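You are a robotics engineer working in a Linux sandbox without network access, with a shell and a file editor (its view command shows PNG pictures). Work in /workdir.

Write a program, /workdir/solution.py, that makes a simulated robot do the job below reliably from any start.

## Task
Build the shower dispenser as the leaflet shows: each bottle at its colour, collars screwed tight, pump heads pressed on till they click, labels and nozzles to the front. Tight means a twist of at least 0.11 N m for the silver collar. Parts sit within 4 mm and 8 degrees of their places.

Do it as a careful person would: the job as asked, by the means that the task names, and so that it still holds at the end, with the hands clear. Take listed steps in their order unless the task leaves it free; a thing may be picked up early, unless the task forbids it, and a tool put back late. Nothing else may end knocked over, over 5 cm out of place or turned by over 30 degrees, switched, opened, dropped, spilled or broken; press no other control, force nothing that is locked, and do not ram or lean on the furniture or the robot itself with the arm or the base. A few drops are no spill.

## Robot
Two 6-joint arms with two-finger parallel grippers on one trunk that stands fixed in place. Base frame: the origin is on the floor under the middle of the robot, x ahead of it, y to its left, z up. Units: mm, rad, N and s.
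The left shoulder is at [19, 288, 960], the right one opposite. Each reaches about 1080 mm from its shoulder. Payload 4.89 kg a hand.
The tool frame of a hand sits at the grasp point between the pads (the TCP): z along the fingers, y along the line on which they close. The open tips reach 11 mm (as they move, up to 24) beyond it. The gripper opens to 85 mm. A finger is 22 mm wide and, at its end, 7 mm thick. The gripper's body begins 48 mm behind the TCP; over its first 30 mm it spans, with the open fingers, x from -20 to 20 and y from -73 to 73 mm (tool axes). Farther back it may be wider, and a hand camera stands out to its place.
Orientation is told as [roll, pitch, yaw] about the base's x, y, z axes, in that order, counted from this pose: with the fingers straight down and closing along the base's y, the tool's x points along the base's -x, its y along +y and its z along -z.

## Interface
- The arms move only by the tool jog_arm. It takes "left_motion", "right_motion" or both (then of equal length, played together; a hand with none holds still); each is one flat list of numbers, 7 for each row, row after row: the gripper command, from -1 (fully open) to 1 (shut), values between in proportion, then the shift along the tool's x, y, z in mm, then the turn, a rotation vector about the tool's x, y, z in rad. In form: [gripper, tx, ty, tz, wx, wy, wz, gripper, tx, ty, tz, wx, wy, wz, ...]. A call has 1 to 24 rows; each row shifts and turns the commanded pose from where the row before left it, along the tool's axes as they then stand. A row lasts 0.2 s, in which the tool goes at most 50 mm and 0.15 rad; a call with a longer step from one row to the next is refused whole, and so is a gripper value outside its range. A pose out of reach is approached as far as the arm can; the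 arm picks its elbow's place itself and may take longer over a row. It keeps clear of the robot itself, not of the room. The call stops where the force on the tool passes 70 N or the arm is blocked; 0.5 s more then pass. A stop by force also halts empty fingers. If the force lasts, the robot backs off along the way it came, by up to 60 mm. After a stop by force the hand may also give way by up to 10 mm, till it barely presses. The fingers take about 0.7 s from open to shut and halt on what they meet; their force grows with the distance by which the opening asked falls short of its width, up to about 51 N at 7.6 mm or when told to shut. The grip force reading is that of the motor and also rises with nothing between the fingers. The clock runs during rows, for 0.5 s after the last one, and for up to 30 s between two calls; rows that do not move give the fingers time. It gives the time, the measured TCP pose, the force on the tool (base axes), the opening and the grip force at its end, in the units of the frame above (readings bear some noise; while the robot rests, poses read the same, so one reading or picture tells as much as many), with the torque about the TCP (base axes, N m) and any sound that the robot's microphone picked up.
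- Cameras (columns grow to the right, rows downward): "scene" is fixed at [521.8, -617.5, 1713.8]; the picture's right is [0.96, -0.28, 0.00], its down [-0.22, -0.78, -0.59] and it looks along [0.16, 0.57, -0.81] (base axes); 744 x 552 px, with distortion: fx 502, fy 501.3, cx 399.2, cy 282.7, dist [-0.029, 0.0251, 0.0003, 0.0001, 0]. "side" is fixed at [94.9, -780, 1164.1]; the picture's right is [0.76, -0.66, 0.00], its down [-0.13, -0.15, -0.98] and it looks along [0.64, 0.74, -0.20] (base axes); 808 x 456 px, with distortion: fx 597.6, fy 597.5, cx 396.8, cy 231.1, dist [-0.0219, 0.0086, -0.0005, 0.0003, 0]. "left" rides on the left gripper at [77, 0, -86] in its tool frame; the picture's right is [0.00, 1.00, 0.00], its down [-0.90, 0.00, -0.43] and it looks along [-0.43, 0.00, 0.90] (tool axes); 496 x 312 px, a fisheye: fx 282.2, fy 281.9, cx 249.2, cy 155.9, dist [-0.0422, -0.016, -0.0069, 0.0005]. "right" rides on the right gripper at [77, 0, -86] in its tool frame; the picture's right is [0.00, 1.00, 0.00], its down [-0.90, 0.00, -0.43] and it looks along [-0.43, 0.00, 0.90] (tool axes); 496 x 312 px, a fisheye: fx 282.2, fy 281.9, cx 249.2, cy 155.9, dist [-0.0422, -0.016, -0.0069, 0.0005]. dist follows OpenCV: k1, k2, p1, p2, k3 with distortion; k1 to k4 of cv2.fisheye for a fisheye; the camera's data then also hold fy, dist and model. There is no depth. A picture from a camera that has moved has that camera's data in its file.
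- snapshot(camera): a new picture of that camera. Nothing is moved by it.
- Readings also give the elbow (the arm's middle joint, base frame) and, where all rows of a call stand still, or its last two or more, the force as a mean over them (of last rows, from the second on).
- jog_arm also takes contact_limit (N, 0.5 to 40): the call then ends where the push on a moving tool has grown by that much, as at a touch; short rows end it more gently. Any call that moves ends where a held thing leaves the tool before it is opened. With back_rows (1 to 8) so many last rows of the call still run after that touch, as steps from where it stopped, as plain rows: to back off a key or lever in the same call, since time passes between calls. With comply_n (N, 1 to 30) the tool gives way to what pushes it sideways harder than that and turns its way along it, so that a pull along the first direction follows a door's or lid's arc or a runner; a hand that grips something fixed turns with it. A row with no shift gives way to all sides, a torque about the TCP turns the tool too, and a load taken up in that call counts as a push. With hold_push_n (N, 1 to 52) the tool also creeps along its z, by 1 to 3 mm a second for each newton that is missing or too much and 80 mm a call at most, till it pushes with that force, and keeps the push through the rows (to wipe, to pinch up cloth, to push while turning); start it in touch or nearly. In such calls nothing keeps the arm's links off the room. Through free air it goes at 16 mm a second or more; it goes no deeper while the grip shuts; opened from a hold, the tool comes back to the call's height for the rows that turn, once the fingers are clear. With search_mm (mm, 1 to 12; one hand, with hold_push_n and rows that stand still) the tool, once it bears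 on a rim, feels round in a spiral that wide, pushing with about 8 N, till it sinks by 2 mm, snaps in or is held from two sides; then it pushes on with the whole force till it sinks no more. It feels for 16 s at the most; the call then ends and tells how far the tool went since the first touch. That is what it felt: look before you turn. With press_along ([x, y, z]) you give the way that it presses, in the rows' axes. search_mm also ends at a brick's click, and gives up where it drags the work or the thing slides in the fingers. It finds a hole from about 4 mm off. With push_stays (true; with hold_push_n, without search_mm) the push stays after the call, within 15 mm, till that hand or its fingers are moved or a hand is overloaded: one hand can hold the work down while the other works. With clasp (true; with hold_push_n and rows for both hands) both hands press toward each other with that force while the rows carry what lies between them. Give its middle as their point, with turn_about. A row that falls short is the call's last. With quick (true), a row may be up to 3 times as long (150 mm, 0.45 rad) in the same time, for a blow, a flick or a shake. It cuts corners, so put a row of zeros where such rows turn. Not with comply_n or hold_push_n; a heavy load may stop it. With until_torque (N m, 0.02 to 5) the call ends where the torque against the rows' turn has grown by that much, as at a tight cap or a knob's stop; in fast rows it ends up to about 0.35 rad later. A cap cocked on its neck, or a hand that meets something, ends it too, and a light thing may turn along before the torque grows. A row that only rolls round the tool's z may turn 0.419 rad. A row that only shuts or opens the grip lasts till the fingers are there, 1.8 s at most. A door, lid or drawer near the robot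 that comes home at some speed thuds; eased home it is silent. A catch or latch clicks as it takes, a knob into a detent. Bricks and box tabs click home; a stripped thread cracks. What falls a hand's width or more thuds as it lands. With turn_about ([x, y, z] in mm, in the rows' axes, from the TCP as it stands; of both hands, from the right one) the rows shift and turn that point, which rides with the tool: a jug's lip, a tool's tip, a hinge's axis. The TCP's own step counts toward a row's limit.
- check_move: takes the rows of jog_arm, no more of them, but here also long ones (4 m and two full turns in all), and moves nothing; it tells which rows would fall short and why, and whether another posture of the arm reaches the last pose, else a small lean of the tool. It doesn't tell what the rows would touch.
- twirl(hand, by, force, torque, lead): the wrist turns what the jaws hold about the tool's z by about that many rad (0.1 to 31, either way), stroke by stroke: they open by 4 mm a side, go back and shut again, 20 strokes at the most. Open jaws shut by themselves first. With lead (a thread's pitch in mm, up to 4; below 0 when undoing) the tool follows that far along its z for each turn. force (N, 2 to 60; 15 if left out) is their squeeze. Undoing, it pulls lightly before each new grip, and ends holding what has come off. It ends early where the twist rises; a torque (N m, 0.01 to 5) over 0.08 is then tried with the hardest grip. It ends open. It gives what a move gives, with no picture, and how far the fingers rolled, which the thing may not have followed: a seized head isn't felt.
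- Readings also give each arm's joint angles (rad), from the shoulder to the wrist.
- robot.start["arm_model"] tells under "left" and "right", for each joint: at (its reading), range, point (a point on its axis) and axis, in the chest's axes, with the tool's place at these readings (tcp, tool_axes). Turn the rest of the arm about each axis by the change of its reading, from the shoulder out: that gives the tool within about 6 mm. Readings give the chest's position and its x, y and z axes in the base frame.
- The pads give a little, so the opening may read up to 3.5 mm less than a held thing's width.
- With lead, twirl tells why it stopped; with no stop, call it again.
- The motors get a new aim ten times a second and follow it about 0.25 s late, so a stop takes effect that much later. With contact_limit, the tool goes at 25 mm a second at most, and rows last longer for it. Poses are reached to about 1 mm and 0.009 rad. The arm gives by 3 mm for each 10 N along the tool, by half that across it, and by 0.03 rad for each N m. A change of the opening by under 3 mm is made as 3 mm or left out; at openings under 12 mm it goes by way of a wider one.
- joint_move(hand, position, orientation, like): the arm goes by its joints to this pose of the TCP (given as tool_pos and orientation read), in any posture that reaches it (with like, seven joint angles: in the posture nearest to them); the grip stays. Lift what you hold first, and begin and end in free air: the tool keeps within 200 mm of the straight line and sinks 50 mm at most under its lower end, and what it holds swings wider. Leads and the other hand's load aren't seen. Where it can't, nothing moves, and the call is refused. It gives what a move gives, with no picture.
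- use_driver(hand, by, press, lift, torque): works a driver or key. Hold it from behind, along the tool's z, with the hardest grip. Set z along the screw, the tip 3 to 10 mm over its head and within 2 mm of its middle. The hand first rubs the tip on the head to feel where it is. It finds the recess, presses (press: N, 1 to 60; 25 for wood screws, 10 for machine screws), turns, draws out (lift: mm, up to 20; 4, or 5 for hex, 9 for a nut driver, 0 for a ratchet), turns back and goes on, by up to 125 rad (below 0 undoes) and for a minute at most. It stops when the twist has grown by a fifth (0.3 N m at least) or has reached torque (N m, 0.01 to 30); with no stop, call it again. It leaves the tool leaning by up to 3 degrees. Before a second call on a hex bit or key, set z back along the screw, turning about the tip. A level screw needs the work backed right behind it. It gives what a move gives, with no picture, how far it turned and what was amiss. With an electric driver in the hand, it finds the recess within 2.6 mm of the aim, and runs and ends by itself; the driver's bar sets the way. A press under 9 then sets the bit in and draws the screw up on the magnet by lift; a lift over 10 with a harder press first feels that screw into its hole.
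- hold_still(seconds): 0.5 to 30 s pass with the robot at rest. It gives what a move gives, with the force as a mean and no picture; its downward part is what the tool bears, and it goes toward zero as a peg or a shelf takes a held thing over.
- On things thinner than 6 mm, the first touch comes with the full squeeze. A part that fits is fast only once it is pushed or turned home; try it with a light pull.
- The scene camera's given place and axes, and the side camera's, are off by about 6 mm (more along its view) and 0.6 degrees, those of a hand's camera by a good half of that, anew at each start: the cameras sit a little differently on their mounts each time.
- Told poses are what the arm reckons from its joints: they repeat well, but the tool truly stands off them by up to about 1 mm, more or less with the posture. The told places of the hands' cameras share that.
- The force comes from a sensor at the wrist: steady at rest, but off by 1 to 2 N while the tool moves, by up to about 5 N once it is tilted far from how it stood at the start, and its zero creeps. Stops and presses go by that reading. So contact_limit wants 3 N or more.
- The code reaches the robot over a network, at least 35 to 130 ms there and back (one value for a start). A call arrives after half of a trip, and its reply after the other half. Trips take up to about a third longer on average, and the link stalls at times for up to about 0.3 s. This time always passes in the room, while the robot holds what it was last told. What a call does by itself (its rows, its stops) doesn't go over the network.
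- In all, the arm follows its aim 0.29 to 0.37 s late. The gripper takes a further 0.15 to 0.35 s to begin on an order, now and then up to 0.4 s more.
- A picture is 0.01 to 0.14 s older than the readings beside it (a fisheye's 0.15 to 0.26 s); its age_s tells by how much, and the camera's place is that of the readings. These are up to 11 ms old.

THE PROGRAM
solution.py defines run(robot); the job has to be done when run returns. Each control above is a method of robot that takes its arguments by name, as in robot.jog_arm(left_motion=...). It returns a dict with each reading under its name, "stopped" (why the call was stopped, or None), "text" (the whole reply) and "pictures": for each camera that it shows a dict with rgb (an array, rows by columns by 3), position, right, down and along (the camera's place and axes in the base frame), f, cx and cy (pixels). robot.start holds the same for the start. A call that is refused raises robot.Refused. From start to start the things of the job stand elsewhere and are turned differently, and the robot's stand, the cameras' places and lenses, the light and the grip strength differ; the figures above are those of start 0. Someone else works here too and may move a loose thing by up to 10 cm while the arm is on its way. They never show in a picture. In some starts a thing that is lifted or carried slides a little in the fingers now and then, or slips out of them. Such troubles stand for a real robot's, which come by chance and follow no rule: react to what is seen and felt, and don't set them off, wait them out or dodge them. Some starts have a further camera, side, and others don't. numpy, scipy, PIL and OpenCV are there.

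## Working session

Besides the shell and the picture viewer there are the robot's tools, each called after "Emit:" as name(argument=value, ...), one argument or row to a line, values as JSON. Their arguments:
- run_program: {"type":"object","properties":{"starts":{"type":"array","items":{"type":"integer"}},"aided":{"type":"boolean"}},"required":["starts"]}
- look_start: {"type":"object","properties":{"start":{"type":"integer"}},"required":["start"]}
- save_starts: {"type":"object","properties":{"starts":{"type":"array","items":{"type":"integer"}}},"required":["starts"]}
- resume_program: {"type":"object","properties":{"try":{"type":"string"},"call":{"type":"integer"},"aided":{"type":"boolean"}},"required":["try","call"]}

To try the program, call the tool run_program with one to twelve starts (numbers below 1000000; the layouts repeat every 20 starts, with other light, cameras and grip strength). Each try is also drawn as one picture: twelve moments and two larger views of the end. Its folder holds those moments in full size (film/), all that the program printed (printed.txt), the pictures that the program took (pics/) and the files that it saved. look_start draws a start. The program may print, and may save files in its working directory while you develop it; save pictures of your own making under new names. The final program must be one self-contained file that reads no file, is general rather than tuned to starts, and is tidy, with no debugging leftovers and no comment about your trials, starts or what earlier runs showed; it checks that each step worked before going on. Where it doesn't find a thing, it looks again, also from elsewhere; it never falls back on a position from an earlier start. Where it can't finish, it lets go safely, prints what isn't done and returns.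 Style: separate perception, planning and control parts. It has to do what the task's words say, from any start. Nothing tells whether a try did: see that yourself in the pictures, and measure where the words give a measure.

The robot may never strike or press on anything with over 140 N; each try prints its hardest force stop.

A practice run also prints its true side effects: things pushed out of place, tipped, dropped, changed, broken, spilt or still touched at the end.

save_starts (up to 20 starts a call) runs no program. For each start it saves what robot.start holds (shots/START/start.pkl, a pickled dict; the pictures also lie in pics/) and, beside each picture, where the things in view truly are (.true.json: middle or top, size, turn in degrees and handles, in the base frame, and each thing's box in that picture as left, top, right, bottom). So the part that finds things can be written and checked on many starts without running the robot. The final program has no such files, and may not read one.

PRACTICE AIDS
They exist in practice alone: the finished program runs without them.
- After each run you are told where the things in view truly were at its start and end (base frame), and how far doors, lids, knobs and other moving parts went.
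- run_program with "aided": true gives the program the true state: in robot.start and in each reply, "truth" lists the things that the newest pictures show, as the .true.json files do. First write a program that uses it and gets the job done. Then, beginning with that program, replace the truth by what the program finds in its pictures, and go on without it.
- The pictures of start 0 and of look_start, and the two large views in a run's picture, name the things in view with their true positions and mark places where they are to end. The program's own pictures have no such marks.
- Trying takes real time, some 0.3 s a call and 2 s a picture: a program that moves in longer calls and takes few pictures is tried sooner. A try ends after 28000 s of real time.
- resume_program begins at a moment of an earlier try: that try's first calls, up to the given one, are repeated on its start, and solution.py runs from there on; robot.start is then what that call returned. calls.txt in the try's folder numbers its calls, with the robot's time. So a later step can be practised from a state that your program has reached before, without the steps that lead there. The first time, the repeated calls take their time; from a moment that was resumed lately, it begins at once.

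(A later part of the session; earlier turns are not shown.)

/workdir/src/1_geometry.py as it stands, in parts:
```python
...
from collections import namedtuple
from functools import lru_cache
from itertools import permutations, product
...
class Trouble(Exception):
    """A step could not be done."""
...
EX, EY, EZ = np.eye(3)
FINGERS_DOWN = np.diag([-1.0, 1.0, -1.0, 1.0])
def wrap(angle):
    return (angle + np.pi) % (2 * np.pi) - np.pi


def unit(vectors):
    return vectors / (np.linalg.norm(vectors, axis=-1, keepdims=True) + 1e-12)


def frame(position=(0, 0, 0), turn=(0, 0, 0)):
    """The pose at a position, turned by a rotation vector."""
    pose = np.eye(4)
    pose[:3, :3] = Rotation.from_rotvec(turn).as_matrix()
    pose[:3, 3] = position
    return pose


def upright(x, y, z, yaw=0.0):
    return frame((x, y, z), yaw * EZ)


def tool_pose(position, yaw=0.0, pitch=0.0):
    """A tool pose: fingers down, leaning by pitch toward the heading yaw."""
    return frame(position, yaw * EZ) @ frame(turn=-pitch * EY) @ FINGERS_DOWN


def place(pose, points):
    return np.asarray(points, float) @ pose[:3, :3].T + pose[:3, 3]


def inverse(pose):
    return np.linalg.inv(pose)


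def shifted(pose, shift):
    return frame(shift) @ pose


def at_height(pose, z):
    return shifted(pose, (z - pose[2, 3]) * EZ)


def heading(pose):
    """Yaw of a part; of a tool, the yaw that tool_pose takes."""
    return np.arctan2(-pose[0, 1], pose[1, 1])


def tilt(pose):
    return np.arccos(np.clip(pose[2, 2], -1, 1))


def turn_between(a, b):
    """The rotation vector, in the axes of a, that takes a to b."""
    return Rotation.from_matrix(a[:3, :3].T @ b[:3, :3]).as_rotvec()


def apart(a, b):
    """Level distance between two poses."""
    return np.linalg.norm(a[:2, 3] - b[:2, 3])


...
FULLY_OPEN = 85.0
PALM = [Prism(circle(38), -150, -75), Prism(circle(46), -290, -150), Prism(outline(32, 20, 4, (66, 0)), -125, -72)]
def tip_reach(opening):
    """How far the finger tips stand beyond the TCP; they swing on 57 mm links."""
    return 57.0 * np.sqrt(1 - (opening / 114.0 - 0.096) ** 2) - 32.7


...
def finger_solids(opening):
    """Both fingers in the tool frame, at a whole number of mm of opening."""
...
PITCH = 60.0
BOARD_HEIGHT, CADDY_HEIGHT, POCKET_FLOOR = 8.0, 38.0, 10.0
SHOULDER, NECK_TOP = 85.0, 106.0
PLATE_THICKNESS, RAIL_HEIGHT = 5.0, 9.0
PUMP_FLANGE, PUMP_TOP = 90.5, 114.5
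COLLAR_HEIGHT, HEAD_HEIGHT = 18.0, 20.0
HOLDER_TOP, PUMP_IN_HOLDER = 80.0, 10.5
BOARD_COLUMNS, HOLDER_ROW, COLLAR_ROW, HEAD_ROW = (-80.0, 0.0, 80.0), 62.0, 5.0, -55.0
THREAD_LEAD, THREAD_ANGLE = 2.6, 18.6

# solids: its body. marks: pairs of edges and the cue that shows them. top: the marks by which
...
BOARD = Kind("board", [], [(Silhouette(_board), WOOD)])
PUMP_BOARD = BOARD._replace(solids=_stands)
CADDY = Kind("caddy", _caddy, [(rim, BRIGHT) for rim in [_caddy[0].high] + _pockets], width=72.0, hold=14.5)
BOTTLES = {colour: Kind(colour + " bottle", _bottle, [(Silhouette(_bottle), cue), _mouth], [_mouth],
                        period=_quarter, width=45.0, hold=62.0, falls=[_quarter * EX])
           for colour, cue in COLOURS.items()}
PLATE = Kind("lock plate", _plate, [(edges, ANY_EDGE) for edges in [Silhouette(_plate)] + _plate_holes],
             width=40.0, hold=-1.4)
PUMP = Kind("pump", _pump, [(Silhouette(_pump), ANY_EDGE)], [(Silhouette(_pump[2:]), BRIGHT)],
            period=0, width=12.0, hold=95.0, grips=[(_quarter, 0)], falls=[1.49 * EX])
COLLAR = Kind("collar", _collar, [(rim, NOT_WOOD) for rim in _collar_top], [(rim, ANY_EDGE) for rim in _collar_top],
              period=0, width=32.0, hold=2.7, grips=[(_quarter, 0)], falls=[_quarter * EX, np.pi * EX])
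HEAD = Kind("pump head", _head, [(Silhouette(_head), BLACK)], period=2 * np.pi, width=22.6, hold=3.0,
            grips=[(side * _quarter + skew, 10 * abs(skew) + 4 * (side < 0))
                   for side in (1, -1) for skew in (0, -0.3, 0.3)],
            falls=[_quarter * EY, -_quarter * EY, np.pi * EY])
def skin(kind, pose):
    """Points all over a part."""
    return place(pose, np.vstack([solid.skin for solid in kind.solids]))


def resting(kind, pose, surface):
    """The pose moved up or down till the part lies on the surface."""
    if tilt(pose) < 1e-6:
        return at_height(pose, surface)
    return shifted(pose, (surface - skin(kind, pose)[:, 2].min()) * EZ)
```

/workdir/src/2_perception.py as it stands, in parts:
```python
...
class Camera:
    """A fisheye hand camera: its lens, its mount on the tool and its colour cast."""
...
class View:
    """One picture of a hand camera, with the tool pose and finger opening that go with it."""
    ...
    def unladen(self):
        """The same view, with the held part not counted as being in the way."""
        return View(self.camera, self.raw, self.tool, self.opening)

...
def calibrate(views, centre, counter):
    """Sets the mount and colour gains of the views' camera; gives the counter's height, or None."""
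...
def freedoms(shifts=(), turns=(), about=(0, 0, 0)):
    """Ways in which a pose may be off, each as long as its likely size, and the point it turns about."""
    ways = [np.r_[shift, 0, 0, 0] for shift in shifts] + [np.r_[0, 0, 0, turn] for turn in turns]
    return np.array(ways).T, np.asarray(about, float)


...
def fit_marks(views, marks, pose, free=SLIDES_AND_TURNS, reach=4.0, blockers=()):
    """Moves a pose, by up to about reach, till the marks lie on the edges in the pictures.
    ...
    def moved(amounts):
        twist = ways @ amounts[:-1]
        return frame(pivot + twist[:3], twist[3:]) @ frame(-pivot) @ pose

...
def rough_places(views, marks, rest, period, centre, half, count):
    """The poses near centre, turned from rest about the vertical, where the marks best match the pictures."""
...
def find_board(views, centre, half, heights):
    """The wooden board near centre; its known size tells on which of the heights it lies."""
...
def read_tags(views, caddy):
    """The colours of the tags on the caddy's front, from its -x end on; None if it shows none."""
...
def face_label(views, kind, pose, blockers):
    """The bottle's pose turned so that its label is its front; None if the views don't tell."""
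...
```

View /workdir/v/m.png

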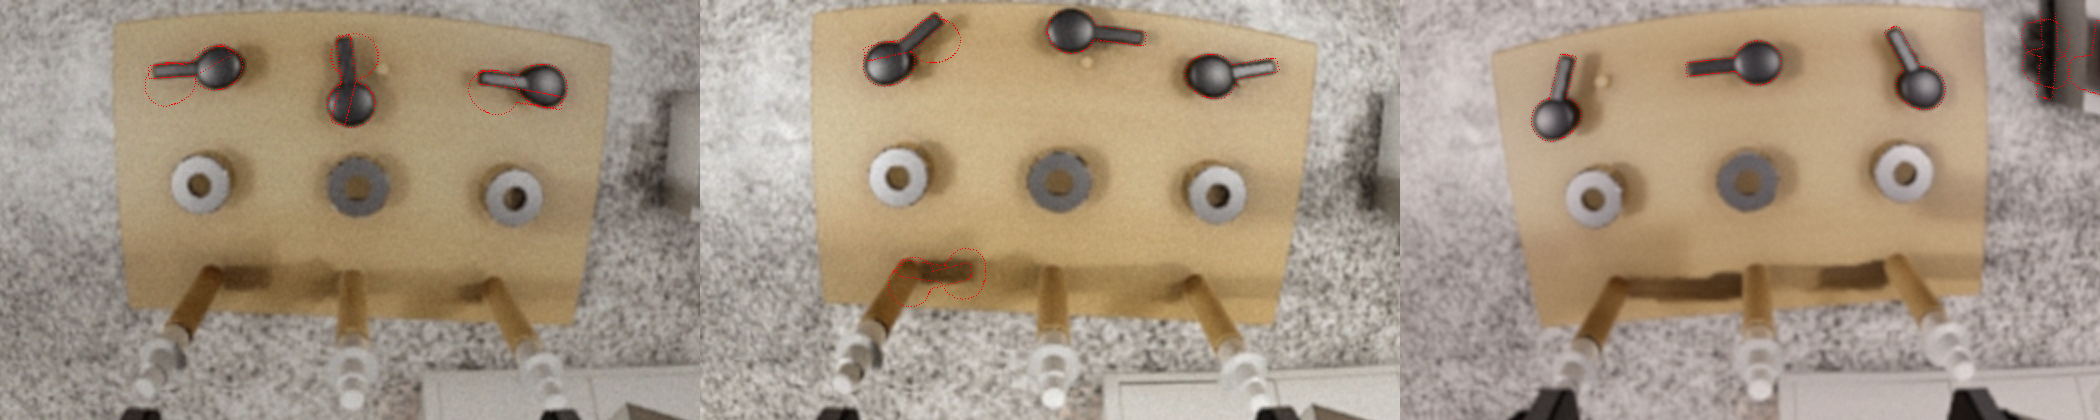

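```bash
cd /workdir && cat > src/3_planning.py <<'E'


# ======================================================================================
# Planning: what is believed to be where
# ======================================================================================

class Part:
    """A thing and its believed pose, which rides with its carrier: a board, the caddy or a hand."""

    def __init__(self, kind, local, carrier=None):
        self.kind, self.local, self.carrier = kind, local, carrier

    @property
    def pose(self):
        return self.carrier.pose @ self.local if self.carrier else self.local

    def put(self, pose, carrier=None):
        self.local, self.carrier = inverse(carrier.pose) @ pose if carrier else pose, carrier

    @property
    def middle(self):
        points = skin(self.kind, self.pose)
        return (points.min(0) + points.max(0)) / 2


class Scene:
    """The counter and the parts on it."""

    def __init__(self):
        self.counter, self.caddy = None, None
        self.boards, self.parts = [], []

    def loose(self, kind):
        """The parts of a kind that are neither held nor built in."""
        return [part for part in self.parts if part.kind is kind and (part.carrier is None or part.carrier in self.boards)]

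    def standing(self, but=None):
        """All that has a body and is not in a hand."""
        return [part for part in self.boards + self.parts
                if part is not but and part.kind.solids and (part.carrier is None or isinstance(part.carrier, Part))]

    def blockers(self, pose, but=None):
        """What may hide a thing at this pose."""
        return [(part.kind.solids, part.pose) for part in self.standing(but) if apart(part.pose, pose) < 130]

    def obstacles(self, but=None):
        return np.vstack([skin(part.kind, part.pose) for part in self.standing(but)] + [np.zeros((1, 3))])

    def surface(self, point):
        """The height of the board or the counter under a point."""
        on_board = any(np.all(np.abs(place(inverse(board.pose), point)[:2]) < (135, 85)) for board in self.boards)
        return self.counter + BOARD_HEIGHT * on_board

    def passing_height(self, start, goal, radius, but=None):
        """The top of all that stands within radius of the straight way between two points."""
        points, way = self.obstacles(but), (goal - start)[:2]
        share = np.clip((points[:, :2] - start[:2]) @ way / (way @ way + 1e-9), 0, 1)
        near = np.linalg.norm(points[:, :2] - start[:2] - share[:, None] * way, axis=1) < radius
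        return points[near, 2].max(initial=self.counter + BOARD_HEIGHT)

    def clearance(self, tool, opening, but=None):
        """The gap between the hand at this pose and all else."""
        points = place(inverse(tool), self.obstacles(but))
        points = points[np.linalg.norm(points, axis=1) < 320]
        return min(solid.gap(points).min(initial=99) for solid in finger_solids(int(round(opening))) + PALM)


# ======================================================================================
# Planning: reach, grasps and ways
# ======================================================================================

class Reach:
    """What an arm can get to, with its elbow up."""
    ARM, AHEAD, ASIDE, TOOL, ROLL = 817.0, 100.0, 134.0, 242.0, 3.05

    def __init__(self, start, side):
        shoulder = start["arm_model"][side]["point"][0]
        self.base = np.array(start["chest position"]) + np.array(shoulder) @ np.array(start["chest axes"])
        self.outward = np.sign(shoulder[1])

    def swing(self, tool):
        """The heading of the arm's plane."""
        wrist = place(tool, -self.TOOL * EZ) - self.base
        return np.arctan2(wrist[1], wrist[0]) + np.arcsin(self.outward * self.ASIDE / max(np.hypot(*wrist[:2]), 150))

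    def _wrist(self, tool):
        """The spare length of the arm, and the roll of its last joint."""
        across = place(upright(0, 0, 0, self.swing(tool)), EY)
        ahead = unit(np.cross(tool[:3, 2], across))
        forearm_end = place(tool, -self.TOOL * EZ) + self.outward * self.ASIDE * across - self.AHEAD * ahead
        return self.ARM - np.linalg.norm(forearm_end - self.base), np.arctan2(-ahead @ tool[:3, 1], -ahead @ tool[:3, 0])

    def spare(self, tool):
        return self._wrist(tool)[0]

    def roll(self, tool):
        """How far the last joint stands from its middle, anticlockwise as seen from behind the hand."""
        return self._wrist(tool)[1]

    def covers(self, tool):
        return self.spare(tool) > 3 and abs(self.roll(tool)) < self.ROLL - 0.1

    def pulled_in(self, tool):
        """The pose, drawn toward the shoulder as far as it must be to be reached with ease."""
        inward = unit((self.base - tool[:3, 3]) * (1, 1, 0))
        return next((pose for pose in (shifted(tool, d * inward) for d in range(0, 400, 3)) if self.spare(pose) > 8), tool)


def lean(tool):
    """The pitch that tool_pose takes."""
    fingers = place(upright(0, 0, 0, -heading(tool)), tool[:3, 2])
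    return np.arctan2(fingers[0], -fingers[2])


def straight_way(start, goal, reach, step, turn=0.14):
    """Evenly spaced tool poses up to goal, turning the way that the wrist allows."""
    ends = [np.r_[pose[:3, 3], reach.swing(pose) + wrap(heading(pose) - reach.swing(pose)), lean(pose)]
            for pose in (start, goal)]
    change = ends[1] - ends[0]
    count = int(max(np.linalg.norm(change[:3]) / step, np.linalg.norm(change[3:]) / turn)) + 1
    return [tool_pose(at[:3], *at[3:]) for at in np.linspace(*ends, count + 1)[1:-1]] + [goal]


# pose: the part's, turned as suits its symmetry; grip: the tool in the part's frame.
Grasp = namedtuple("Grasp", "pose grip opening cost")


def upright_grip(kind, turn, hold=None):
    return tool_pose((0, 0, (kind.hold if hold is None else hold) + tip_reach(kind.width)), turn)


def plan_grasp(scene, reach, part, seat):
    """The best way to take an upright part from above such that it can be put at seat; or None."""
    kind, grasps = part.kind, []
    hold = max(kind.hold, scene.surface(part.middle) + 1 - part.pose[2, 3])
    spins = np.arange(12) * np.pi / 6 - heading(part.pose) if kind.period == 0 else [0, np.pi] if kind is PLATE else [0]
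    for spin, (turn, cost), gap in product(spins, kind.grips, (9.0, 4.5)):
        pose, grip = part.pose @ upright(0, 0, 0, spin), upright_grip(kind, turn, hold)
        opening, tools = min(kind.width + 2 * gap, FULLY_OPEN), (pose @ grip, seat @ grip)
        if all(map(reach.covers, tools)):
            tightness = max(6 - scene.clearance(tools[0], opening, part), 0)
            backward = sum(max(abs(heading(tool)) - 1.7, 0) * 4 + 0.2 * abs(heading(tool)) for tool in tools)
            grasps.append(Grasp(pose, grip, opening, cost + 3 * tightness + backward + 2 * (gap < 9)))
    return min(grasps, key=lambda grasp: grasp.cost, default=None)


def plan_work_place(scene, bottle_reach, pump_reach):
    """A pose for the caddy between the boards, facing the robot, where both arms can do their share."""
    first, second = (board.pose[:3, 3] for board in scene.boards)
    middle, play = (first + second) / 2, max(np.linalg.norm(first - second) / 2 - 250, 0)

    def merit(pose):
        spares = [reach.spare(pose @ tool_pose((end, 0, height)))
                  for reach, height in ((bottle_reach, 215), (pump_reach, 245)) for end in (-PITCH, PITCH)]
        return min(*spares, 25) - 0.1 * np.linalg.norm(pose[:2, 3] - middle[:2] + (20, 0))

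    return max((upright(middle[0] - ahead, middle[1] + aside, scene.counter, -np.pi / 2)
                for ahead in range(20, 75, 5) for aside in np.linspace(-play, play, 9)), key=merit)


def viewpoint(point, height, yaw, back=40.0, pitch=0.0):
    """A tool pose whose camera looks on a point from the side opposite to the heading yaw."""
    return tool_pose((point[0] - back * np.cos(yaw), point[1] - back * np.sin(yaw), height), yaw, pitch)
E
cat > src/4_control.py <<'E'


# ======================================================================================
# Control: one arm
# ======================================================================================

class Upset(Trouble):
    """The part in work is not where it was believed to be; it must be looked for again."""


class Arm:
    """Moves one arm and keeps its latest readings."""
    ROWS_PER_CALL = 24

    def __init__(self, robot, side):
        self.robot, self.side = robot, side
        self.command, self.held = -1.0, None
        self._read(robot.start)
        self.reach = Reach(robot.start, side)
        self.camera = Camera(robot.start["pictures"][side], self.pose)

    def _read(self, reply):
        roll_pitch_yaw = Rotation.from_euler("xyz", reply[self.side + "_orientation"])
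        self.pose = frame(reply[self.side + "_tool_pos"], roll_pitch_yaw.as_rotvec()) @ FINGERS_DOWN
        self.opening = reply[self.side + "_grip_width"]
        self.force, self.moment = (np.array(reply[self.side + name]) for name in ("_wrist_force", "_moment"))
        self.stopped, self.heard = reply["stopped"], str(reply.get("heard") or "")

    def play(self, steps, **options):
        """Runs steps of a shift and a turn in the tool's axes; tells whether they were stopped."""
        for first in range(0, len(steps), self.ROWS_PER_CALL):
            rows = [float(value) for step in steps[first:first + self.ROWS_PER_CALL] for value in (self.command, *step)]
            self._read(self.robot.jog_arm(**{self.side + "_motion": rows}, **options))
            self._check_hold()
            if self.stopped:
                return True
        return False

    def _check_hold(self):
        if self.held and (self.opening < self.held.kind.width - 7 or "left the tool" in str(self.stopped)):
            part, self.held = self.held, None
            part.put(part.pose)
            raise Upset(f"the {part.kind.name} slipped out of the fingers")

    def _steps(self, poses):
        return [np.r_[(inverse(a) @ b)[:3, 3], turn_between(a, b)] for a, b in zip([self.pose] + poses, poses)]

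    def move(self, *goals, step=40.0):
        """Goes through free air in straight lines, with a pause at each goal."""
        poses = []
        for start, goal in zip((self.pose,) + goals, goals):
            poses += straight_way(start, goal, self.reach, step) + [goal] * 2
        if self.play(self._steps(poses + poses[-1:])):
            raise Trouble(f"the {self.side} arm was stopped on its way: {self.stopped}")

    def travel(self, goal, height, step=40.0):
        """Goes to goal, crossing at the given height at least."""
        corners = [at_height(pose, height) for pose in (self.pose, goal) if pose[2, 3] < height - 1]
        self.move(*corners, goal, step=step)

    def approach(self, goal, limit=6.0):
        """Goes slowly toward goal, the last bit more slowly still; tells whether it met something."""
        way = goal[:3, 3] - self.pose[:3, 3]
        near = shifted(goal, -unit(way) * min(np.linalg.norm(way), 14))
        poses = straight_way(self.pose, near, self.reach, 5.0) + straight_way(near, goal, self.reach, 3.0)
        return self.play(self._steps(poses + [goal] * 2), contact_limit=limit)

    def back_off(self, distance):
        self.move(self.pose @ frame(-distance * EZ), step=25.0)

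    def feel_in(self, width=5.0):
        """Feels round for the seat under the held part, and pushes the part into it."""
        self.play([np.zeros(6)] * 3, hold_push_n=8.0, search_mm=width, press_along=[float(v) for v in -self.pose[2, :3]])

    def roll(self, angle, rate=0.4, lead=0.0, **options):
        """Turns the hand clockwise, as seen from behind, going forward by lead for each turn."""
        count = int(abs(angle) / rate) + 1
        step = np.array([0, 0, lead / (2 * np.pi), 0, 0, 1]) * angle / count
        return self.play([step] * count + [np.zeros(6)] * 2, **options)

    def set_opening(self, opening):
        command = float(np.clip(1 - 2 * opening / FULLY_OPEN, -1, 1))
        if command != self.command:
            self.command = command
            self.play([np.zeros(6)])

    def release(self, gap=7.0):
        """Lets go of the held part, which then counts as lying where it is."""
        part, self.held = self.held, None
        part.put(part.pose)
        self.set_opening(self.opening + 2 * gap)

    def look(self):
        reply = self.robot.snapshot(camera=self.side)
        self._read(reply)
        held = self.held and (self.held.kind.solids, self.held.pose)
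        return View(self.camera, reply["pictures"][self.side]["rgb"], self.pose, self.opening, held)


# ======================================================================================
# Control: finding, taking and placing parts
# ======================================================================================

class Handling:
    """What either hand does with any part."""
    FREE_HEIGHT, LOOK_HEIGHT = 190.0, 230.0  # of the TCP over the counter
    FOUND, STILL_THERE = 0.6, 0.5  # the support that a fit needs

    def __init__(self, scene):
        self.scene = scene

    def go(self, arm, goal):
        """Travels over all that stands on the counter, or with a load over all that is in its way."""
        if arm.held:
            height = self.carrying_height(arm, goal)
            goal = at_height(goal, max(goal[2, 3], height))
        else:
            height = self.scene.counter + self.FREE_HEIGHT
        arm.travel(arm.reach.pulled_in(goal), height)

    def carrying_height(self, arm, goal):
        points = np.vstack([skin(arm.held.kind, arm.held.pose), place(arm.pose, [24 * EZ])]) - arm.pose[:3, 3]
        radius = np.linalg.norm(points[:, :2], axis=1).max() + 15
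        return self.scene.passing_height(arm.pose[:3, 3], goal[:3, 3], radius) + 8 - points[:, 2].min()

    def look_from(self, arm, poses):
        views = []
        for pose in poses:
            self.go(arm, pose)
            views.append(arm.look())
        return views

    def look_round(self, arm, point, yaws=(0.0, 0.9, -0.9)):
        """Pictures of a place from several sides."""
        arm.held or arm.set_opening(FULLY_OPEN)
        return self.look_from(arm, [viewpoint(point, self.scene.counter + self.LOOK_HEIGHT, yaw) for yaw in yaws])

    def recognise(self, views, kind, centre, count, half=(140, 190)):
        """Replaces the loose parts of a kind by those that stand upright in the views near centre."""
        scene = self.scene
        scene.parts = [part for part in scene.parts if part not in scene.loose(kind)]
        free = freedoms([10 * EX, 10 * EY, 8 * EZ], [0.3 * EZ]) if kind is PLATE else SLIDES_AND_TURNS
        fits = []
        for pose in rough_places(views, kind.marks, upright(0, 0, scene.counter + BOARD_HEIGHT), kind.period,
                                 centre, half, count + 2):
            pose = resting(kind, pose, scene.surface(pose[:3, 3]) + RAIL_HEIGHT / 2 * (kind is PLATE))
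            fits.append(fit_marks(views, kind.marks, pose, free, 6.0, scene.blockers(pose)))
        for fit in sorted(fits, key=lambda fit: -fit.support):
            distinct = all(apart(fit.pose, part.pose) > 20 for part in scene.loose(kind))
            if fit.support > self.FOUND and fit.edges > 60 and distinct and len(scene.loose(kind)) < count:
                scene.parts.append(Part(kind, fit.pose))
        return scene.loose(kind)

    def find(self, arm, kind, near, count=1):
        """Looks for loose parts of a kind: where one was last, then round there and all over the work."""
        ring = [near + offset for offset in ((-90, 0, 0), (0, 150, 0), (0, -150, 0))]
        for centre in [near] + ring + [part.pose[:3, 3] for part in self.scene.boards + [self.scene.caddy]]:
            if arm.reach.spare(viewpoint(centre, self.scene.counter + self.LOOK_HEIGHT, 0)) > -100:
                views = self.look_round(arm, centre)
                if self.recognise(views, kind, centre, count):
                    return views
        raise Trouble(f"no {kind.name} was found")

    def refit(self, views, part, marks=None, free=SLIDES_AND_TURNS, reach=4.0):
        return fit_marks(views, marks or part.kind.marks, part.pose, free, reach, self.scene.blockers(part.pose, part))

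    def confirm(self, view, part):
        """Corrects the pose of a part that is still about where it was; tells whether it is."""
        fit = self.refit([view], part)
        if fit.support > self.STILL_THERE:
            part.put(fit.pose, part.carrier)
        return fit.support > self.STILL_THERE

    def find_again(self, arm, part):
        """Finds the caddy or a board, with all that is on it, after it was moved."""
        for offset in ((0, 0, 0), (-80, 0, 0), (0, 90, 0), (0, -90, 0)):
            centre, kind = part.pose[:3, 3] + offset, part.kind
            views, before = self.look_round(arm, centre), part.pose
            fits = []
            for pose in rough_places(views, kind.marks, upright(0, 0, self.scene.counter), np.pi, centre, (130, 130), 3):
                part.put(pose @ upright(0, 0, 0, np.pi * (abs(wrap(heading(pose) - heading(before))) > np.pi / 2)))
                fits.append(self.refit(views, part, reach=6.0))
            best = max(fits, key=lambda fit: fit.support)
            part.put(best.pose if best.support > self.FOUND else before)
            if best.support > self.FOUND:
                return views
        raise Trouble(f"the {part.kind.name} was not found again")

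    def take(self, arm, part, seat):
        """Takes an upright part from above, after a close look at it."""
        kind, grasp = part.kind, plan_grasp(self.scene, arm.reach, part, seat)
        if grasp is None:
            raise Trouble(f"the {kind.name} or its place is out of reach")
        part.put(grasp.pose, part.carrier)
        over = skin(kind, part.pose)[:, 2].max() + 55
        arm.set_opening(grasp.opening)
        self.go(arm, at_height(part.pose @ grasp.grip, over))
        if not self.confirm(arm.look(), part.carrier or part):
            raise Upset(f"the {kind.name} is not where it was")
        tool = part.pose @ grasp.grip
        arm.move(at_height(tool, arm.pose[2, 3] - 15))
        blocked = arm.approach(tool) and arm.pose[2, 3] > tool[2, 3] + 2
        if not blocked and self.lies_between_fingers(arm, part):
            arm.set_opening(0)
            if -4.5 < arm.opening - kind.width < 2:
                slip = (inverse(arm.pose) @ tool)[:3, 3] * (1, 0, 1)
                part.local, part.carrier, arm.held = frame(slip) @ inverse(grasp.grip), arm, part
                return
            arm.set_opening(grasp.opening)
        arm.move(at_height(arm.pose, over))
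        raise Upset(f"the {kind.name} could not be taken")

    def lies_between_fingers(self, arm, part):
        seen = part.carrier or part
        fit = self.refit([arm.look()], seen)
        return fit.support > 0.4 and apart(fit.pose, seen.pose) < 3.5

    def check_grip(self, arm, view):
        """Corrects the held part's pose where the picture shows that it has slid."""
        part, (across, closing, along) = arm.held, arm.pose[:3, :3].T
        pinch = place(inverse(part.pose), place(arm.pose, 16 * EZ))
        free = freedoms([2 * across, 3 * along], [0.08 * closing] + [0.2 * along] * (part.kind is HEAD), pinch)
        marks = part.kind.top if part.kind is COLLAR else part.kind.marks
        fit = fit_marks([view.unladen()], marks, part.pose, free, reach=6.0)
        if fit.support > 0.65 and part.kind is not PUMP:
            if apart(fit.pose, part.pose) > 3:
                part.put(fit.pose, arm)
            elif part.kind is HEAD:
                part.put(part.pose @ upright(0, 0, 0, wrap(heading(fit.pose) - heading(part.pose))), arm)
        return fit

    def holding_at(self, arm, pose):
        """The tool pose that brings the held part to a pose."""
        return pose @ inverse(arm.held.local)

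    def lower_into(self, arm, pose, slack):
        """Lowers the held part till it rests; tells whether that was at the pose, within slack."""
        tool = self.holding_at(arm, pose)
        arm.move(at_height(tool, arm.pose[2, 3]))
        touched = arm.approach(shifted(tool, -5 * EZ))
        if touched and slack < arm.pose[2, 3] - tool[2, 3] < 32:
            arm.feel_in()
        return touched and arm.pose[2, 3] - tool[2, 3] < slack

    def let_go(self, arm, gap=7.0):
        """Releases the held part and draws the fingers back till they are clear of it."""
        part = arm.held
        arm.release(gap)
        arm.back_off(35 - place(inverse(arm.pose), skin(part.kind, part.pose))[:, 2].min())

    def put_aside(self, arm, pose):
        """Sets the held part down on a free place."""
        tool = self.holding_at(arm, pose)
        self.go(arm, shifted(tool, 15 * EZ))
        arm.approach(shifted(tool, -6 * EZ))
        self.let_go(arm)
E
cat > src/5_job.py <<'E'


# ======================================================================================
# The job, in the leaflet's order
# ======================================================================================

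class Job(Handling):
    """Builds the dispenser: one arm sets in the bottles and the plate, the other the rest."""
    ATTEMPTS = 6
    SEATED, TIGHT = 0.08, 0.2  # N m: at which a collar is felt to seat, and to which it is tightened
    HARDEST_PRESS = 58.0

    def __init__(self, robot):
        super().__init__(Scene())
        self.arms = [Arm(robot, side) for side in ("left", "right")]
        self.bottle_arm = self.pump_arm = self.bottle_board = self.pump_board = None
        self.colours, self.stacks = [], {pocket: [] for pocket in range(3)}

    def steps(self):
        return [("surveying the counter", self.survey), ("setting out the caddy", self.set_out_caddy),
                ("the bottles", self.fit_bottles), ("the lock plate", self.fit_plate), ("the pumps", self.fit_pumps),
                ("the collars", self.fit_collars), ("the pump heads", self.fit_heads)]

    def park(self, arm):
        arm.travel(tool_pose((480, arm.reach.base[1], 1150)), min(arm.pose[2, 3] + 160, 1060))

    def finish(self):
        """Sets down what is still held and takes both hands away."""
        for arm in self.arms:
            if arm.held:
                self.put_aside(arm, self.taken_from)
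            self.park(arm)

    # ---- Survey ----

    def survey(self):
        """Finds the boards, calibrates the hand cameras and shares the work out between the arms."""
        scene = self.scene
        views = {arm: self.survey_side(arm) for arm in self.arms}
        middle = np.mean([board.pose[:3, 3] for board in scene.boards], axis=0)
        scene.counter = middle[2]
        scene.counter = np.mean([self.calibrate_camera(arm, views[arm], middle) for arm in self.arms])
        for arm, board in zip(self.arms, scene.boards):
            board.put(at_height(board.pose, scene.counter))
            board.put(self.refit(views[arm], board, reach=9.0).pose)
        bottles = [sum(len(self.recognise(views[arm], kind, board.pose[:3, 3], 1)) for kind in BOTTLES.values())
                   for arm, board in zip(self.arms, scene.boards)]
        order = 1 if bottles[0] >= bottles[1] else -1
        (self.bottle_arm, self.pump_arm), (self.bottle_board, self.pump_board) = self.arms[::order], scene.boards[::order]
        self.pump_board.kind = PUMP_BOARD
        scene.parts += [Part(PUMP, upright(x, HOLDER_ROW, PUMP_IN_HOLDER), self.pump_board) for x in BOARD_COLUMNS]
        scene.caddy = Part(CADDY, upright(*middle[:2], scene.counter))
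        self.survey_views = views

    def survey_side(self, arm):
        views, side = [], arm.reach.outward
        for x, y in ((560, 330), (560, 170), (680, 300), (440, 300), (560, 520)):
            arm.travel(arm.reach.pulled_in(tool_pose((x, side * y, 1130))), 1100)
            views.append(arm.look())
            board = None if len(views) < 2 else find_board(views, (650, side * 330), (220, 260), range(760, 940, 25))
            if board is not None:
                self.scene.boards.append(Part(BOARD, board))
                self.park(arm)
                return views
        raise Trouble(f"no board was found on the {arm.side}")

    def calibrate_camera(self, arm, views, middle):
        """Adds pictures of the bare counter from several sides to views; gives the counter's height."""
        for offset in ((-20, 0, 0), (-60, 0, 0)):
            spot = arm.reach.pulled_in(tool_pose(middle + offset + 215 * EZ))[:3, 3]
            views += self.look_from(arm, [viewpoint(spot, middle[2] + height, yaw, back, pitch) for height, yaw, back, pitch
                                          in ((212, 0, 0, 0), (190, 1.5, 0, 0), (190, 0, 90, 0.6), (190, -1.5, 0, 0))])
            counter = calibrate(views, spot, middle[2])
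            if counter is not None:
                self.park(arm)
                return counter
        raise Trouble(f"the {arm.side} camera could not be calibrated")

    # ---- The caddy ----

    def set_out_caddy(self):
        """Stands the caddy between the boards with its tags toward the robot, and reads them."""
        scene, caddy = self.scene, self.scene.caddy
        work_place = plan_work_place(scene, self.bottle_arm.reach, self.pump_arm.reach)
        views = sum(self.survey_views.values(), [])
        guess = rough_places(views, CADDY.marks, upright(0, 0, scene.counter), np.pi, caddy.pose[:3, 3], (160, 200), 1)[0]
        fit = fit_marks(views, CADDY.marks, guess, reach=6.0)
        arm = max(self.arms, key=lambda arm: arm.reach.spare(tool_pose(fit.pose[:3, 3])))
        scene.parts.append(caddy)
        if fit.support > self.FOUND:
            caddy.put(fit.pose)
        else:
            views = self.find_again(arm, caddy)
        for _ in range(self.ATTEMPTS):
            self.colours = self.face_tags(views)
            handy = apart(caddy.pose, work_place) < 15 and abs(wrap(heading(caddy.pose) - heading(work_place))) < 0.12
            if handy and self.colours:
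                return self.park(arm)
            try:
                self.move_caddy(arm, work_place)
                views = self.look_from(arm, [viewpoint(work_place[:3, 3], scene.counter + 170, 0, 60, 0.3)])
                if not self.confirm(views[0], caddy):
                    raise Upset("the caddy is not where it was put")
            except Upset as upset:
                print(f"Looking again: {upset}.")
                views = self.find_again(arm, caddy)
        raise Trouble("the caddy could not be set out with its tags in view")

    def face_tags(self, views):
        """Makes the caddy's front the side with the tags, or else the side that is turned away."""
        caddy = self.scene.caddy
        sides = sorted((caddy.pose @ upright(0, 0, 0, turn) for turn in (0, np.pi)), key=lambda pose: -pose[0, 1])
        for side in sides:
            caddy.put(side)
            colours = read_tags(views, side)
            if colours:
                return colours
        return None

    def move_caddy(self, arm, goal):
        """Carries the caddy low to the goal, where there is room to turn it."""
        self.taken_from = self.scene.caddy.pose
        self.take(arm, self.scene.caddy, goal)
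        tool = self.holding_at(arm, goal)
        height = tool[2, 3] + 35
        arm.travel(at_height(shifted(arm.pose, (tool - arm.pose)[:3, 3]), height), height, step=25.0)
        arm.move(at_height(tool, height))
        arm.approach(shifted(tool, -5 * EZ))
        self.let_go(arm)

    # ---- Building a part in ----

    def seat(self, pocket, height, turn=0.0):
        """A pose in the caddy's frame."""
        return upright((pocket - 1) * PITCH, 0, POCKET_FLOOR + height, turn)

    def build_in(self, arm, kind, seat, fit_in):
        """Takes a loose part of a kind and has fit_in bring it to its seat; starts anew after an upset."""
        scene = self.scene
        board = self.bottle_board if arm is self.bottle_arm else self.pump_board
        near = board.pose[:3, 3]
        for _ in range(self.ATTEMPTS):
            if not scene.loose(kind):
                self.find_loose(arm, kind, near)
            part = min(scene.loose(kind), key=lambda part: self.effort(arm, part, seat))
            try:
                self.taken_from = part.pose
                self.take(arm, part, scene.caddy.pose @ seat)
                fit_in(arm, part)
                return part
            except Upset as upset:
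                print(f"Looking again: {upset}.")
                if arm.held:
                    self.put_aside(arm, self.taken_from)
                near = part.pose[:3, 3]
                if part.carrier is board:
                    self.find_again(arm, board)
                else:
                    scene.parts.remove(part)
                    self.find_loose(arm, kind, near)
        raise Trouble(f"a {kind.name} could not be built in")

    def effort(self, arm, part, seat):
        grasp = plan_grasp(self.scene, arm.reach, part, self.scene.caddy.pose @ seat)
        return np.inf if grasp is None else grasp.cost + 0.05 * apart(part.pose, self.scene.caddy.pose)

    def find_loose(self, arm, kind, near):
        built_in = sum(part.kind is kind and part.carrier is self.scene.caddy for part in self.scene.parts)
        views = self.find(arm, kind, near, 3 - built_in if kind in (PUMP, COLLAR, HEAD) else 1)
        if kind in BOTTLES.values():
            self.find_label(arm, self.scene.loose(kind)[0], views)

    def aim(self, arm, seat, below, peek):
        """Brings the held part near its seat and looks; gives where the seat lies on the parts below."""
        caddy = self.scene.caddy
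        for _ in range(3):
            over = self.holding_at(arm, caddy.pose @ seat)
            over = at_height(over, self.carrying_height(arm, over))
            self.go(arm, shifted(over, caddy.pose[:3, :3] @ peek))
            view = arm.look()
            if self.confirm(view, caddy):
                break
            self.find_again(arm, caddy)
        self.check_grip(arm, view)
        for part in below:
            fit = self.refit([view], part, part.kind.top, freedoms([1.5 * EX, 1.5 * EY]), reach=2.5)
            if fit.support > self.STILL_THERE:
                part.put(fit.pose, caddy)
        centre = np.mean([part.local[:3, 3] for part in below] or [seat[:3, 3]], axis=0)
        return caddy.pose @ shifted(seat, (centre - seat[:3, 3]) * (1, 1, 0))

    def set_on(self, arm, seat, below, peek, slack):
        """Lowers the held part on to its seat, and keeps hold of it."""
        for _ in range(3):
            if self.lower_into(arm, self.aim(arm, seat, below, peek), slack):
                return
            print(f"The {arm.held.kind.name} did not go home; aiming again.")
            arm.move(at_height(arm.pose, self.carrying_height(arm, arm.pose)), step=20.0)
            self.find_again(arm, self.scene.caddy)
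        raise Upset(f"the {arm.held.kind.name} would not go home")

    def leave(self, arm, seat):
        """Lets go of a part that is now one with the caddy."""
        part, caddy = arm.held, self.scene.caddy
        offset = np.clip((inverse(caddy.pose) @ part.pose - seat)[:3, 3], -2, 2) * (1, 1, 0)
        self.let_go(arm)
        part.local, part.carrier = shifted(seat, offset), caddy

    def inspect(self, arm, part, marks=None, free=SLIDES_AND_TURNS, yaw=0.0):
        """Looks whether a part sits at its seat; gives the view."""
        view = self.look_from(arm, [viewpoint(part.pose[:3, 3], self.scene.counter + 200, yaw, 0)])[0]
        if not self.confirm(view, self.scene.caddy):
            self.find_again(arm, self.scene.caddy)
            view = self.look_from(arm, [viewpoint(part.pose[:3, 3], self.scene.counter + 200, yaw, 0)])[0]
        fit = self.refit([view], part, marks, free)
        turned = np.linalg.norm(turn_between(fit.pose, part.pose)) if part.kind.period else 0
        if fit.support < 0.4 or np.linalg.norm((fit.pose - part.pose)[:3, 3]) > 4 or turned > 0.12:
            part.put(part.pose)
            raise Upset(f"the {part.kind.name} does not sit right")
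        part.put(fit.pose, self.scene.caddy)
        return view

    # ---- Bottles and plate ----

    def fit_bottles(self):
        arm, scene, centre = self.bottle_arm, self.scene, self.bottle_board.pose[:3, 3]
        views = self.look_round(arm, place(self.bottle_board.pose, 20 * EY))
        for kind in [PLATE, *BOTTLES.values()]:
            self.recognise(views, kind, centre, 1)
        for kind in BOTTLES.values():
            for bottle in scene.loose(kind):
                self.find_label(arm, bottle, views)
        waiting = {pocket: BOTTLES[colour] for pocket, colour in enumerate(self.colours)}
        while waiting:
            pocket = min(waiting, key=lambda pocket: min(
                [self.effort(arm, part, self.seat(pocket, 0)) for part in scene.loose(waiting[pocket])], default=0))
            self.stacks[pocket].append(self.build_in(arm, waiting.pop(pocket), self.seat(pocket, 0),
                                                     partial(self.fit_bottle, pocket)))

    def find_label(self, arm, bottle, views):
        """Turns the bottle's frame so that its label is its front, looking from more sides as needed."""
        for yaw in (1.9, -1.9, 1.3, -1.3, None):
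            faced = face_label(views, bottle.kind, bottle.pose, self.scene.blockers(bottle.pose, bottle))
            if faced is not None:
                return bottle.put(faced)
            if yaw is not None:
                views = views + self.look_round(arm, bottle.pose[:3, 3], [yaw])

    def fit_bottle(self, pocket, arm, bottle):
        self.set_on(arm, self.seat(pocket, 0), [], (0, 0, 0), slack=14)
        self.leave(arm, self.seat(pocket, 0))
        view = self.inspect(arm, bottle)
        faced = face_label([view], bottle.kind, bottle.pose, [])
        if faced is None or abs(wrap(heading(faced) - heading(bottle.pose))) > 0.1:
            bottle.put(bottle.pose)
            raise Upset(f"the label of the {bottle.kind.name} is not at the front")

    def fit_plate(self):
        seat = self.seat(1, SHOULDER)

        def fit_in(arm, plate):
            self.set_on(arm, seat, [stack[0] for stack in self.stacks.values()], (0, -70, 10), slack=6)
            self.leave(arm, seat)
            self.inspect(arm, plate, free=freedoms([3 * EX, 3 * EY, 3 * EZ], [0.05 * EX, 0.05 * EZ]))

        self.build_in(self.bottle_arm, PLATE, seat, fit_in)
        self.park(self.bottle_arm)

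    # ---- Pumps, collars and heads ----

    def top_each_bottle(self, kind, height, fit_in):
        """Builds a part in on each bottle, the farthest first, so that none is carried over another."""
        away = lambda pocket: -apart(self.stacks[pocket][0].pose, self.pump_board.pose)
        for pocket in sorted(self.stacks, key=away):
            seat, stack = self.seat(pocket, height), self.stacks[pocket]
            stack.append(self.build_in(self.pump_arm, kind, seat, partial(fit_in, seat, stack[-1])))

    def fit_pumps(self):
        centre = self.pump_board.pose[:3, 3]
        views = self.look_round(self.pump_arm, centre)
        self.confirm(views[0], self.pump_board)
        for kind in (COLLAR, HEAD):
            self.recognise(views, kind, centre, 3)
        self.top_each_bottle(PUMP, NECK_TOP - PUMP_FLANGE, self.fit_pump)

    def fit_pump(self, seat, bottle, arm, pump):
        self.set_on(arm, seat, [bottle], (0, 0, 0), slack=10)
        self.leave(arm, seat)
        self.inspect(arm, pump, PUMP.top, SLIDES)

    def fit_collars(self):
        self.top_each_bottle(COLLAR, COLLAR_SEAT, self.fit_collar)

    def fit_collar(self, seat, pump, arm, collar):
        self.set_on(arm, shifted(seat, THREAD_LEAD * THREAD_ANGLE / (2 * np.pi) * EZ), [pump], (0, 15, 18), slack=5)
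        self.screw_tight(arm)
        self.leave(arm, seat)

    def screw_tight(self, arm):
        """Screws the held collar down stroke by stroke, slowly near its seat, and tightens it."""
        turned, slow_from = 0.0, THREAD_ANGLE - 1.5
        while turned < THREAD_ANGLE + 9:
            if arm.reach.roll(arm.pose) < -1.9:
                self.regrip(arm)
            before, unloaded = arm.reach.roll(arm.pose), arm.moment[2]
            fast = turned < slow_from - 0.1
            angle = min(before + 2.35, slow_from - turned if fast else 1.5, 4.3)
            seated = arm.roll(angle, 0.2 if fast else 0.07, THREAD_LEAD, until_torque=self.SEATED)
            while seated and arm.reach.roll(arm.pose) > -2.95:
                if arm.moment[2] - unloaded > self.TIGHT:
                    if turned + before - arm.reach.roll(arm.pose) < THREAD_ANGLE - 4:
                        raise Trouble("a collar jammed before it was down")
                    return
                arm.roll(0.025)
            turned += before - arm.reach.roll(arm.pose)
        raise Trouble("a collar did not get tight")

    def regrip(self, arm):
        """Opens the fingers a little, winds the wrist back and takes hold again."""
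        part, arm.held = arm.held, None
        arm.set_opening(part.kind.width + 10)
        arm.roll(arm.reach.roll(arm.pose) - 2.7)
        arm.set_opening(0)
        arm.held = part

    def fit_heads(self):
        self.top_each_bottle(HEAD, HEAD_SEAT, self.fit_head)

    def fit_head(self, seat, collar, arm, head):
        self.set_on(arm, shifted(seat, HEAD_TRAVEL * EZ), [collar], (0, 15, 18), slack=7)
        clicked = self.press_home(arm)
        self.leave(arm, seat)
        if not clicked:
            arm.set_opening(0)
            arm.approach(at_height(arm.pose, head.pose[2, 3] + HEAD_HEIGHT + tip_reach(0) - 3))
            clicked = self.press_home(arm)
            arm.back_off(30)
        if not clicked:
            raise Trouble("a pump head did not click home")
        self.inspect(arm, head, yaw=heading(self.scene.caddy.pose))

    def press_home(self, arm):
        """Presses straight down, ever harder, till there is a click; then eases off."""
        unloaded, clicked = arm.force[2], False
        for _ in range(14):
            arm.play([(0, 0, 2.5, 0, 0, 0)])
            clicked = "snap" in arm.heard or "click" in arm.heard
            if clicked or arm.force[2] - unloaded > self.HARDEST_PRESS - 8:
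                break
        arm.play([(0, 0, -0.3 * max(arm.force[2] - unloaded, 0), 0, 0, 0)])
        return clicked


def run(robot):
    job = Job(robot)
    steps = job.steps()
    try:
        while steps:
            steps[0][1]()
            steps.pop(0)
        print("The dispenser is built.")
    except (Trouble, robot.Refused) as trouble:
        print(f"Stopped: {trouble}. Not done: {', '.join(name for name, _ in steps)}.")
    try:
        job.finish()
    except (Trouble, robot.Refused) as trouble:
        print(f"The hands could not be taken clear: {trouble}.")
E
python - <<'E'
g=open('/workdir/src/1_geometry.py').read()
g=g.replace("from functools import lru_cache","from functools import lru_cache, partial").replace("THREAD_LEAD, THREAD_ANGLE = 2.6, 18.6\n","THREAD_LEAD, THREAD_ANGLE = 2.65, 18.6\nCOLLAR_SEAT, HEAD_SEAT, HEAD_TRAVEL = 93.0, 120.0, 8.0  # the seats count from the bottle's foot\n")
open('/workdir/src/1_geometry.py','w').write(g)
E
cat > dev/harness.py <<'E'


# ---------------- dev harness ----------------
import pickle, traceback, time as _time
np.set_printoptions(precision=1, suppress=True, linewidth=200)
_LOG = open('log.txt', 'w'); _S = {'n': 0, 'truth': None, 't': 0}
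def _log(*a): print(f"{_S['t']:.0f}s", *a, file=_LOG, flush=True)
_print = print
def print(*a, **k):
    _print(*a, **k)
    if 'file' not in k: _log('PRINT', *a)
def _true(kind, pose):
    key = {'pump': 'white pump', 'pump head': 'head', 'lock plate': 'plate', 'board': 'board'}.get(kind.name, kind.name.split()[0])
    best = None
    for x in _S['truth'] or []:
        if key in x['name'] and 'size' in x and (key == 'board' or 'board' not in x['name']):
            a = np.radians(x['yaw']); c = np.array(x['centre'])
            if key == 'head': c = c + 11.5 * np.array([-np.sin(a), np.cos(a), 0])
            c[2] = x['foot_top_z'][0]; d = pose[:3, 3] - c
            per = kind.period or 1e-9
            if best is None or np.linalg.norm(d) < np.linalg.norm(best[:3]): best = np.r_[d, np.degrees((heading(pose) - a + per / 2) % per - per / 2), x['tilt']]
    return '' if best is None else f'err {best}'
def _wrap(cls, name, after):
    f = getattr(cls, name)
    def g(*a, **k):
        try: r = f(*a, **k)
        except Exception as e:
            if name in ('take', 'set_on', 'inspect', 'screw_tight'): _log(name, 'RAISED', repr(e)[:150])
            raise
        try: after(r, *a, **k)
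        except Exception: _log('logerr', traceback.format_exc())
        return r
    setattr(cls, name, g)
def _read(r, arm, reply):
    _S['t'] = reply['t']
    if reply.get('truth') is not None and reply.get('pictures'):
        t = reply['truth']; _S['truth'] = t['things'] if isinstance(t, dict) else t
    if reply.get('heard'): _log('heard', reply['heard'])
    if reply['stopped'] and 'changed by as much' not in str(reply['stopped']): _log('stopped', str(reply['stopped'])[:140])
_wrap(Arm, '_read', _read)
def _look(v, arm):
    _S['n'] += 1
    tag = '-'.join([f.name for f in traceback.extract_stack() if f.name in ('survey', 'set_out_caddy', 'find', 'find_again', 'find_label', 'take', 'lies_between_fingers', 'aim', 'inspect', 'fit_bottles', 'fit_plate', 'fit_pumps', 'fit_collars', 'fit_heads', 'stand_up')])
    job = _S['job']
    pickle.dump(dict(rgb=v.raw, tool=v.tool, w=v.opening, side=arm.side, truth=_S['truth'], cam=arm.camera.__dict__.copy(), counter=job.scene.counter, t=_S['t'],
                     held=arm.held and (arm.held.kind.name, arm.held.pose), boards=[b.pose for b in job.scene.boards],
                     parts=[(p.kind.name, p.pose, type(p.carrier).__name__) for p in job.scene.parts]), open(f"{_S['n']:03d}_{tag}.pkl", 'wb'))
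_wrap(Arm, 'look', _look)
_wrap(Job, '__init__', lambda r, job, robot: _S.update(job=job))
_wrap(Handling, 'refit', lambda f, job, views, part, marks=None, *a, **k: _log(f"#{_S['n']} refit {part.kind.name}{' top' if marks else ''} sup {f.support:.2f} n{f.edges} d", (f.pose - part.pose)[:3, 3], f'{np.degrees(wrap(heading(f.pose) - heading(part.pose))):.1f}', _true(part.kind, f.pose)))
_wrap(Handling, 'recognise', lambda r, job, views, kind, *a, **k: _log(f"#{_S['n']} recognise {kind.name}", [f'{p.pose[:3, 3]} {np.degrees(heading(p.pose)):.0f} t{np.degrees(tilt(p.pose)):.0f} ' + _true(kind, p.pose) for p in r]))
_wrap(Handling, 'take', lambda r, job, arm, part, *a: _log(f'took {part.kind.name} w {arm.opening} yaw {np.degrees(heading(arm.pose)):.0f} at', arm.pose[:3, 3]))
_cg = Handling.check_grip
def _check_grip(job, arm, view):
    before = arm.held.pose; f = _cg(job, arm, view); R = arm.pose[:3, :3]
    _log(f"#{_S['n']} grip {arm.held.kind.name} w {arm.opening} sup {f.support:.2f} d", (f.pose - before)[:3, 3] @ R, np.degrees(before[:3, :3] @ turn_between(before, f.pose) @ R), 'prior', _true(arm.held.kind, before))
    return f
Handling.check_grip = _check_grip
_wrap(Handling, 'lower_into', lambda r, job, arm, pose, slack: _log('lowered', arm.held.kind.name, r, 'off', (arm.held.pose - pose)[:3, 3], 'F', arm.force))
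_wrap(Arm, 'feel_in', lambda r, arm, *a, **k: _log('FEEL', arm.pose[:3, 3], str(arm.stopped)[:200]))
_wrap(Arm, 'roll', lambda r, arm, angle, *a, **k: angle > 0 and _log(f'roll {angle:.2f} -> {arm.reach.roll(arm.pose):.2f} z {arm.pose[2, 3]} F', arm.force, f'M {arm.moment[2]:.3f}', r))
_wrap(Job, 'press_home', lambda r, job, arm: _log('pressed', r, arm.pose[2, 3], arm.force))
_wrap(Job, 'survey', lambda r, job: _log('counter', job.scene.counter, [_true(BOARD, b.pose) for b in job.scene.boards]))
_wrap(Job, 'face_tags', lambda r, job, v: _log('tags', r, job.scene.caddy.pose[:3, 3], np.degrees(heading(job.scene.caddy.pose)).round()))
_run = run
def run(robot):
    t0 = _time.time()
    try: _run(robot)
    except Exception: _print(traceback.format_exc()[-900:]); _log(traceback.format_exc())
    _print(f"t {_S['t']:.0f} pics {_S['n']} real {_time.time() - t0:.0f}")
E
cat > build.sh <<'E'
#!/bin/sh
# ./build.sh [dev [extra files]] -> solution.py
cd /workdir; cat src/[1-5]*.py > solution.py
if [ "$1" = dev ]; then shift; cat dev/harness.py "$@" >> solution.py; fi
python -c "import ast;ast.parse(open('solution.py').read())" && wc -l solution.py
E
chmod +x build.sh; ./build.sh dev
```

```text
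1536 solution.py
```

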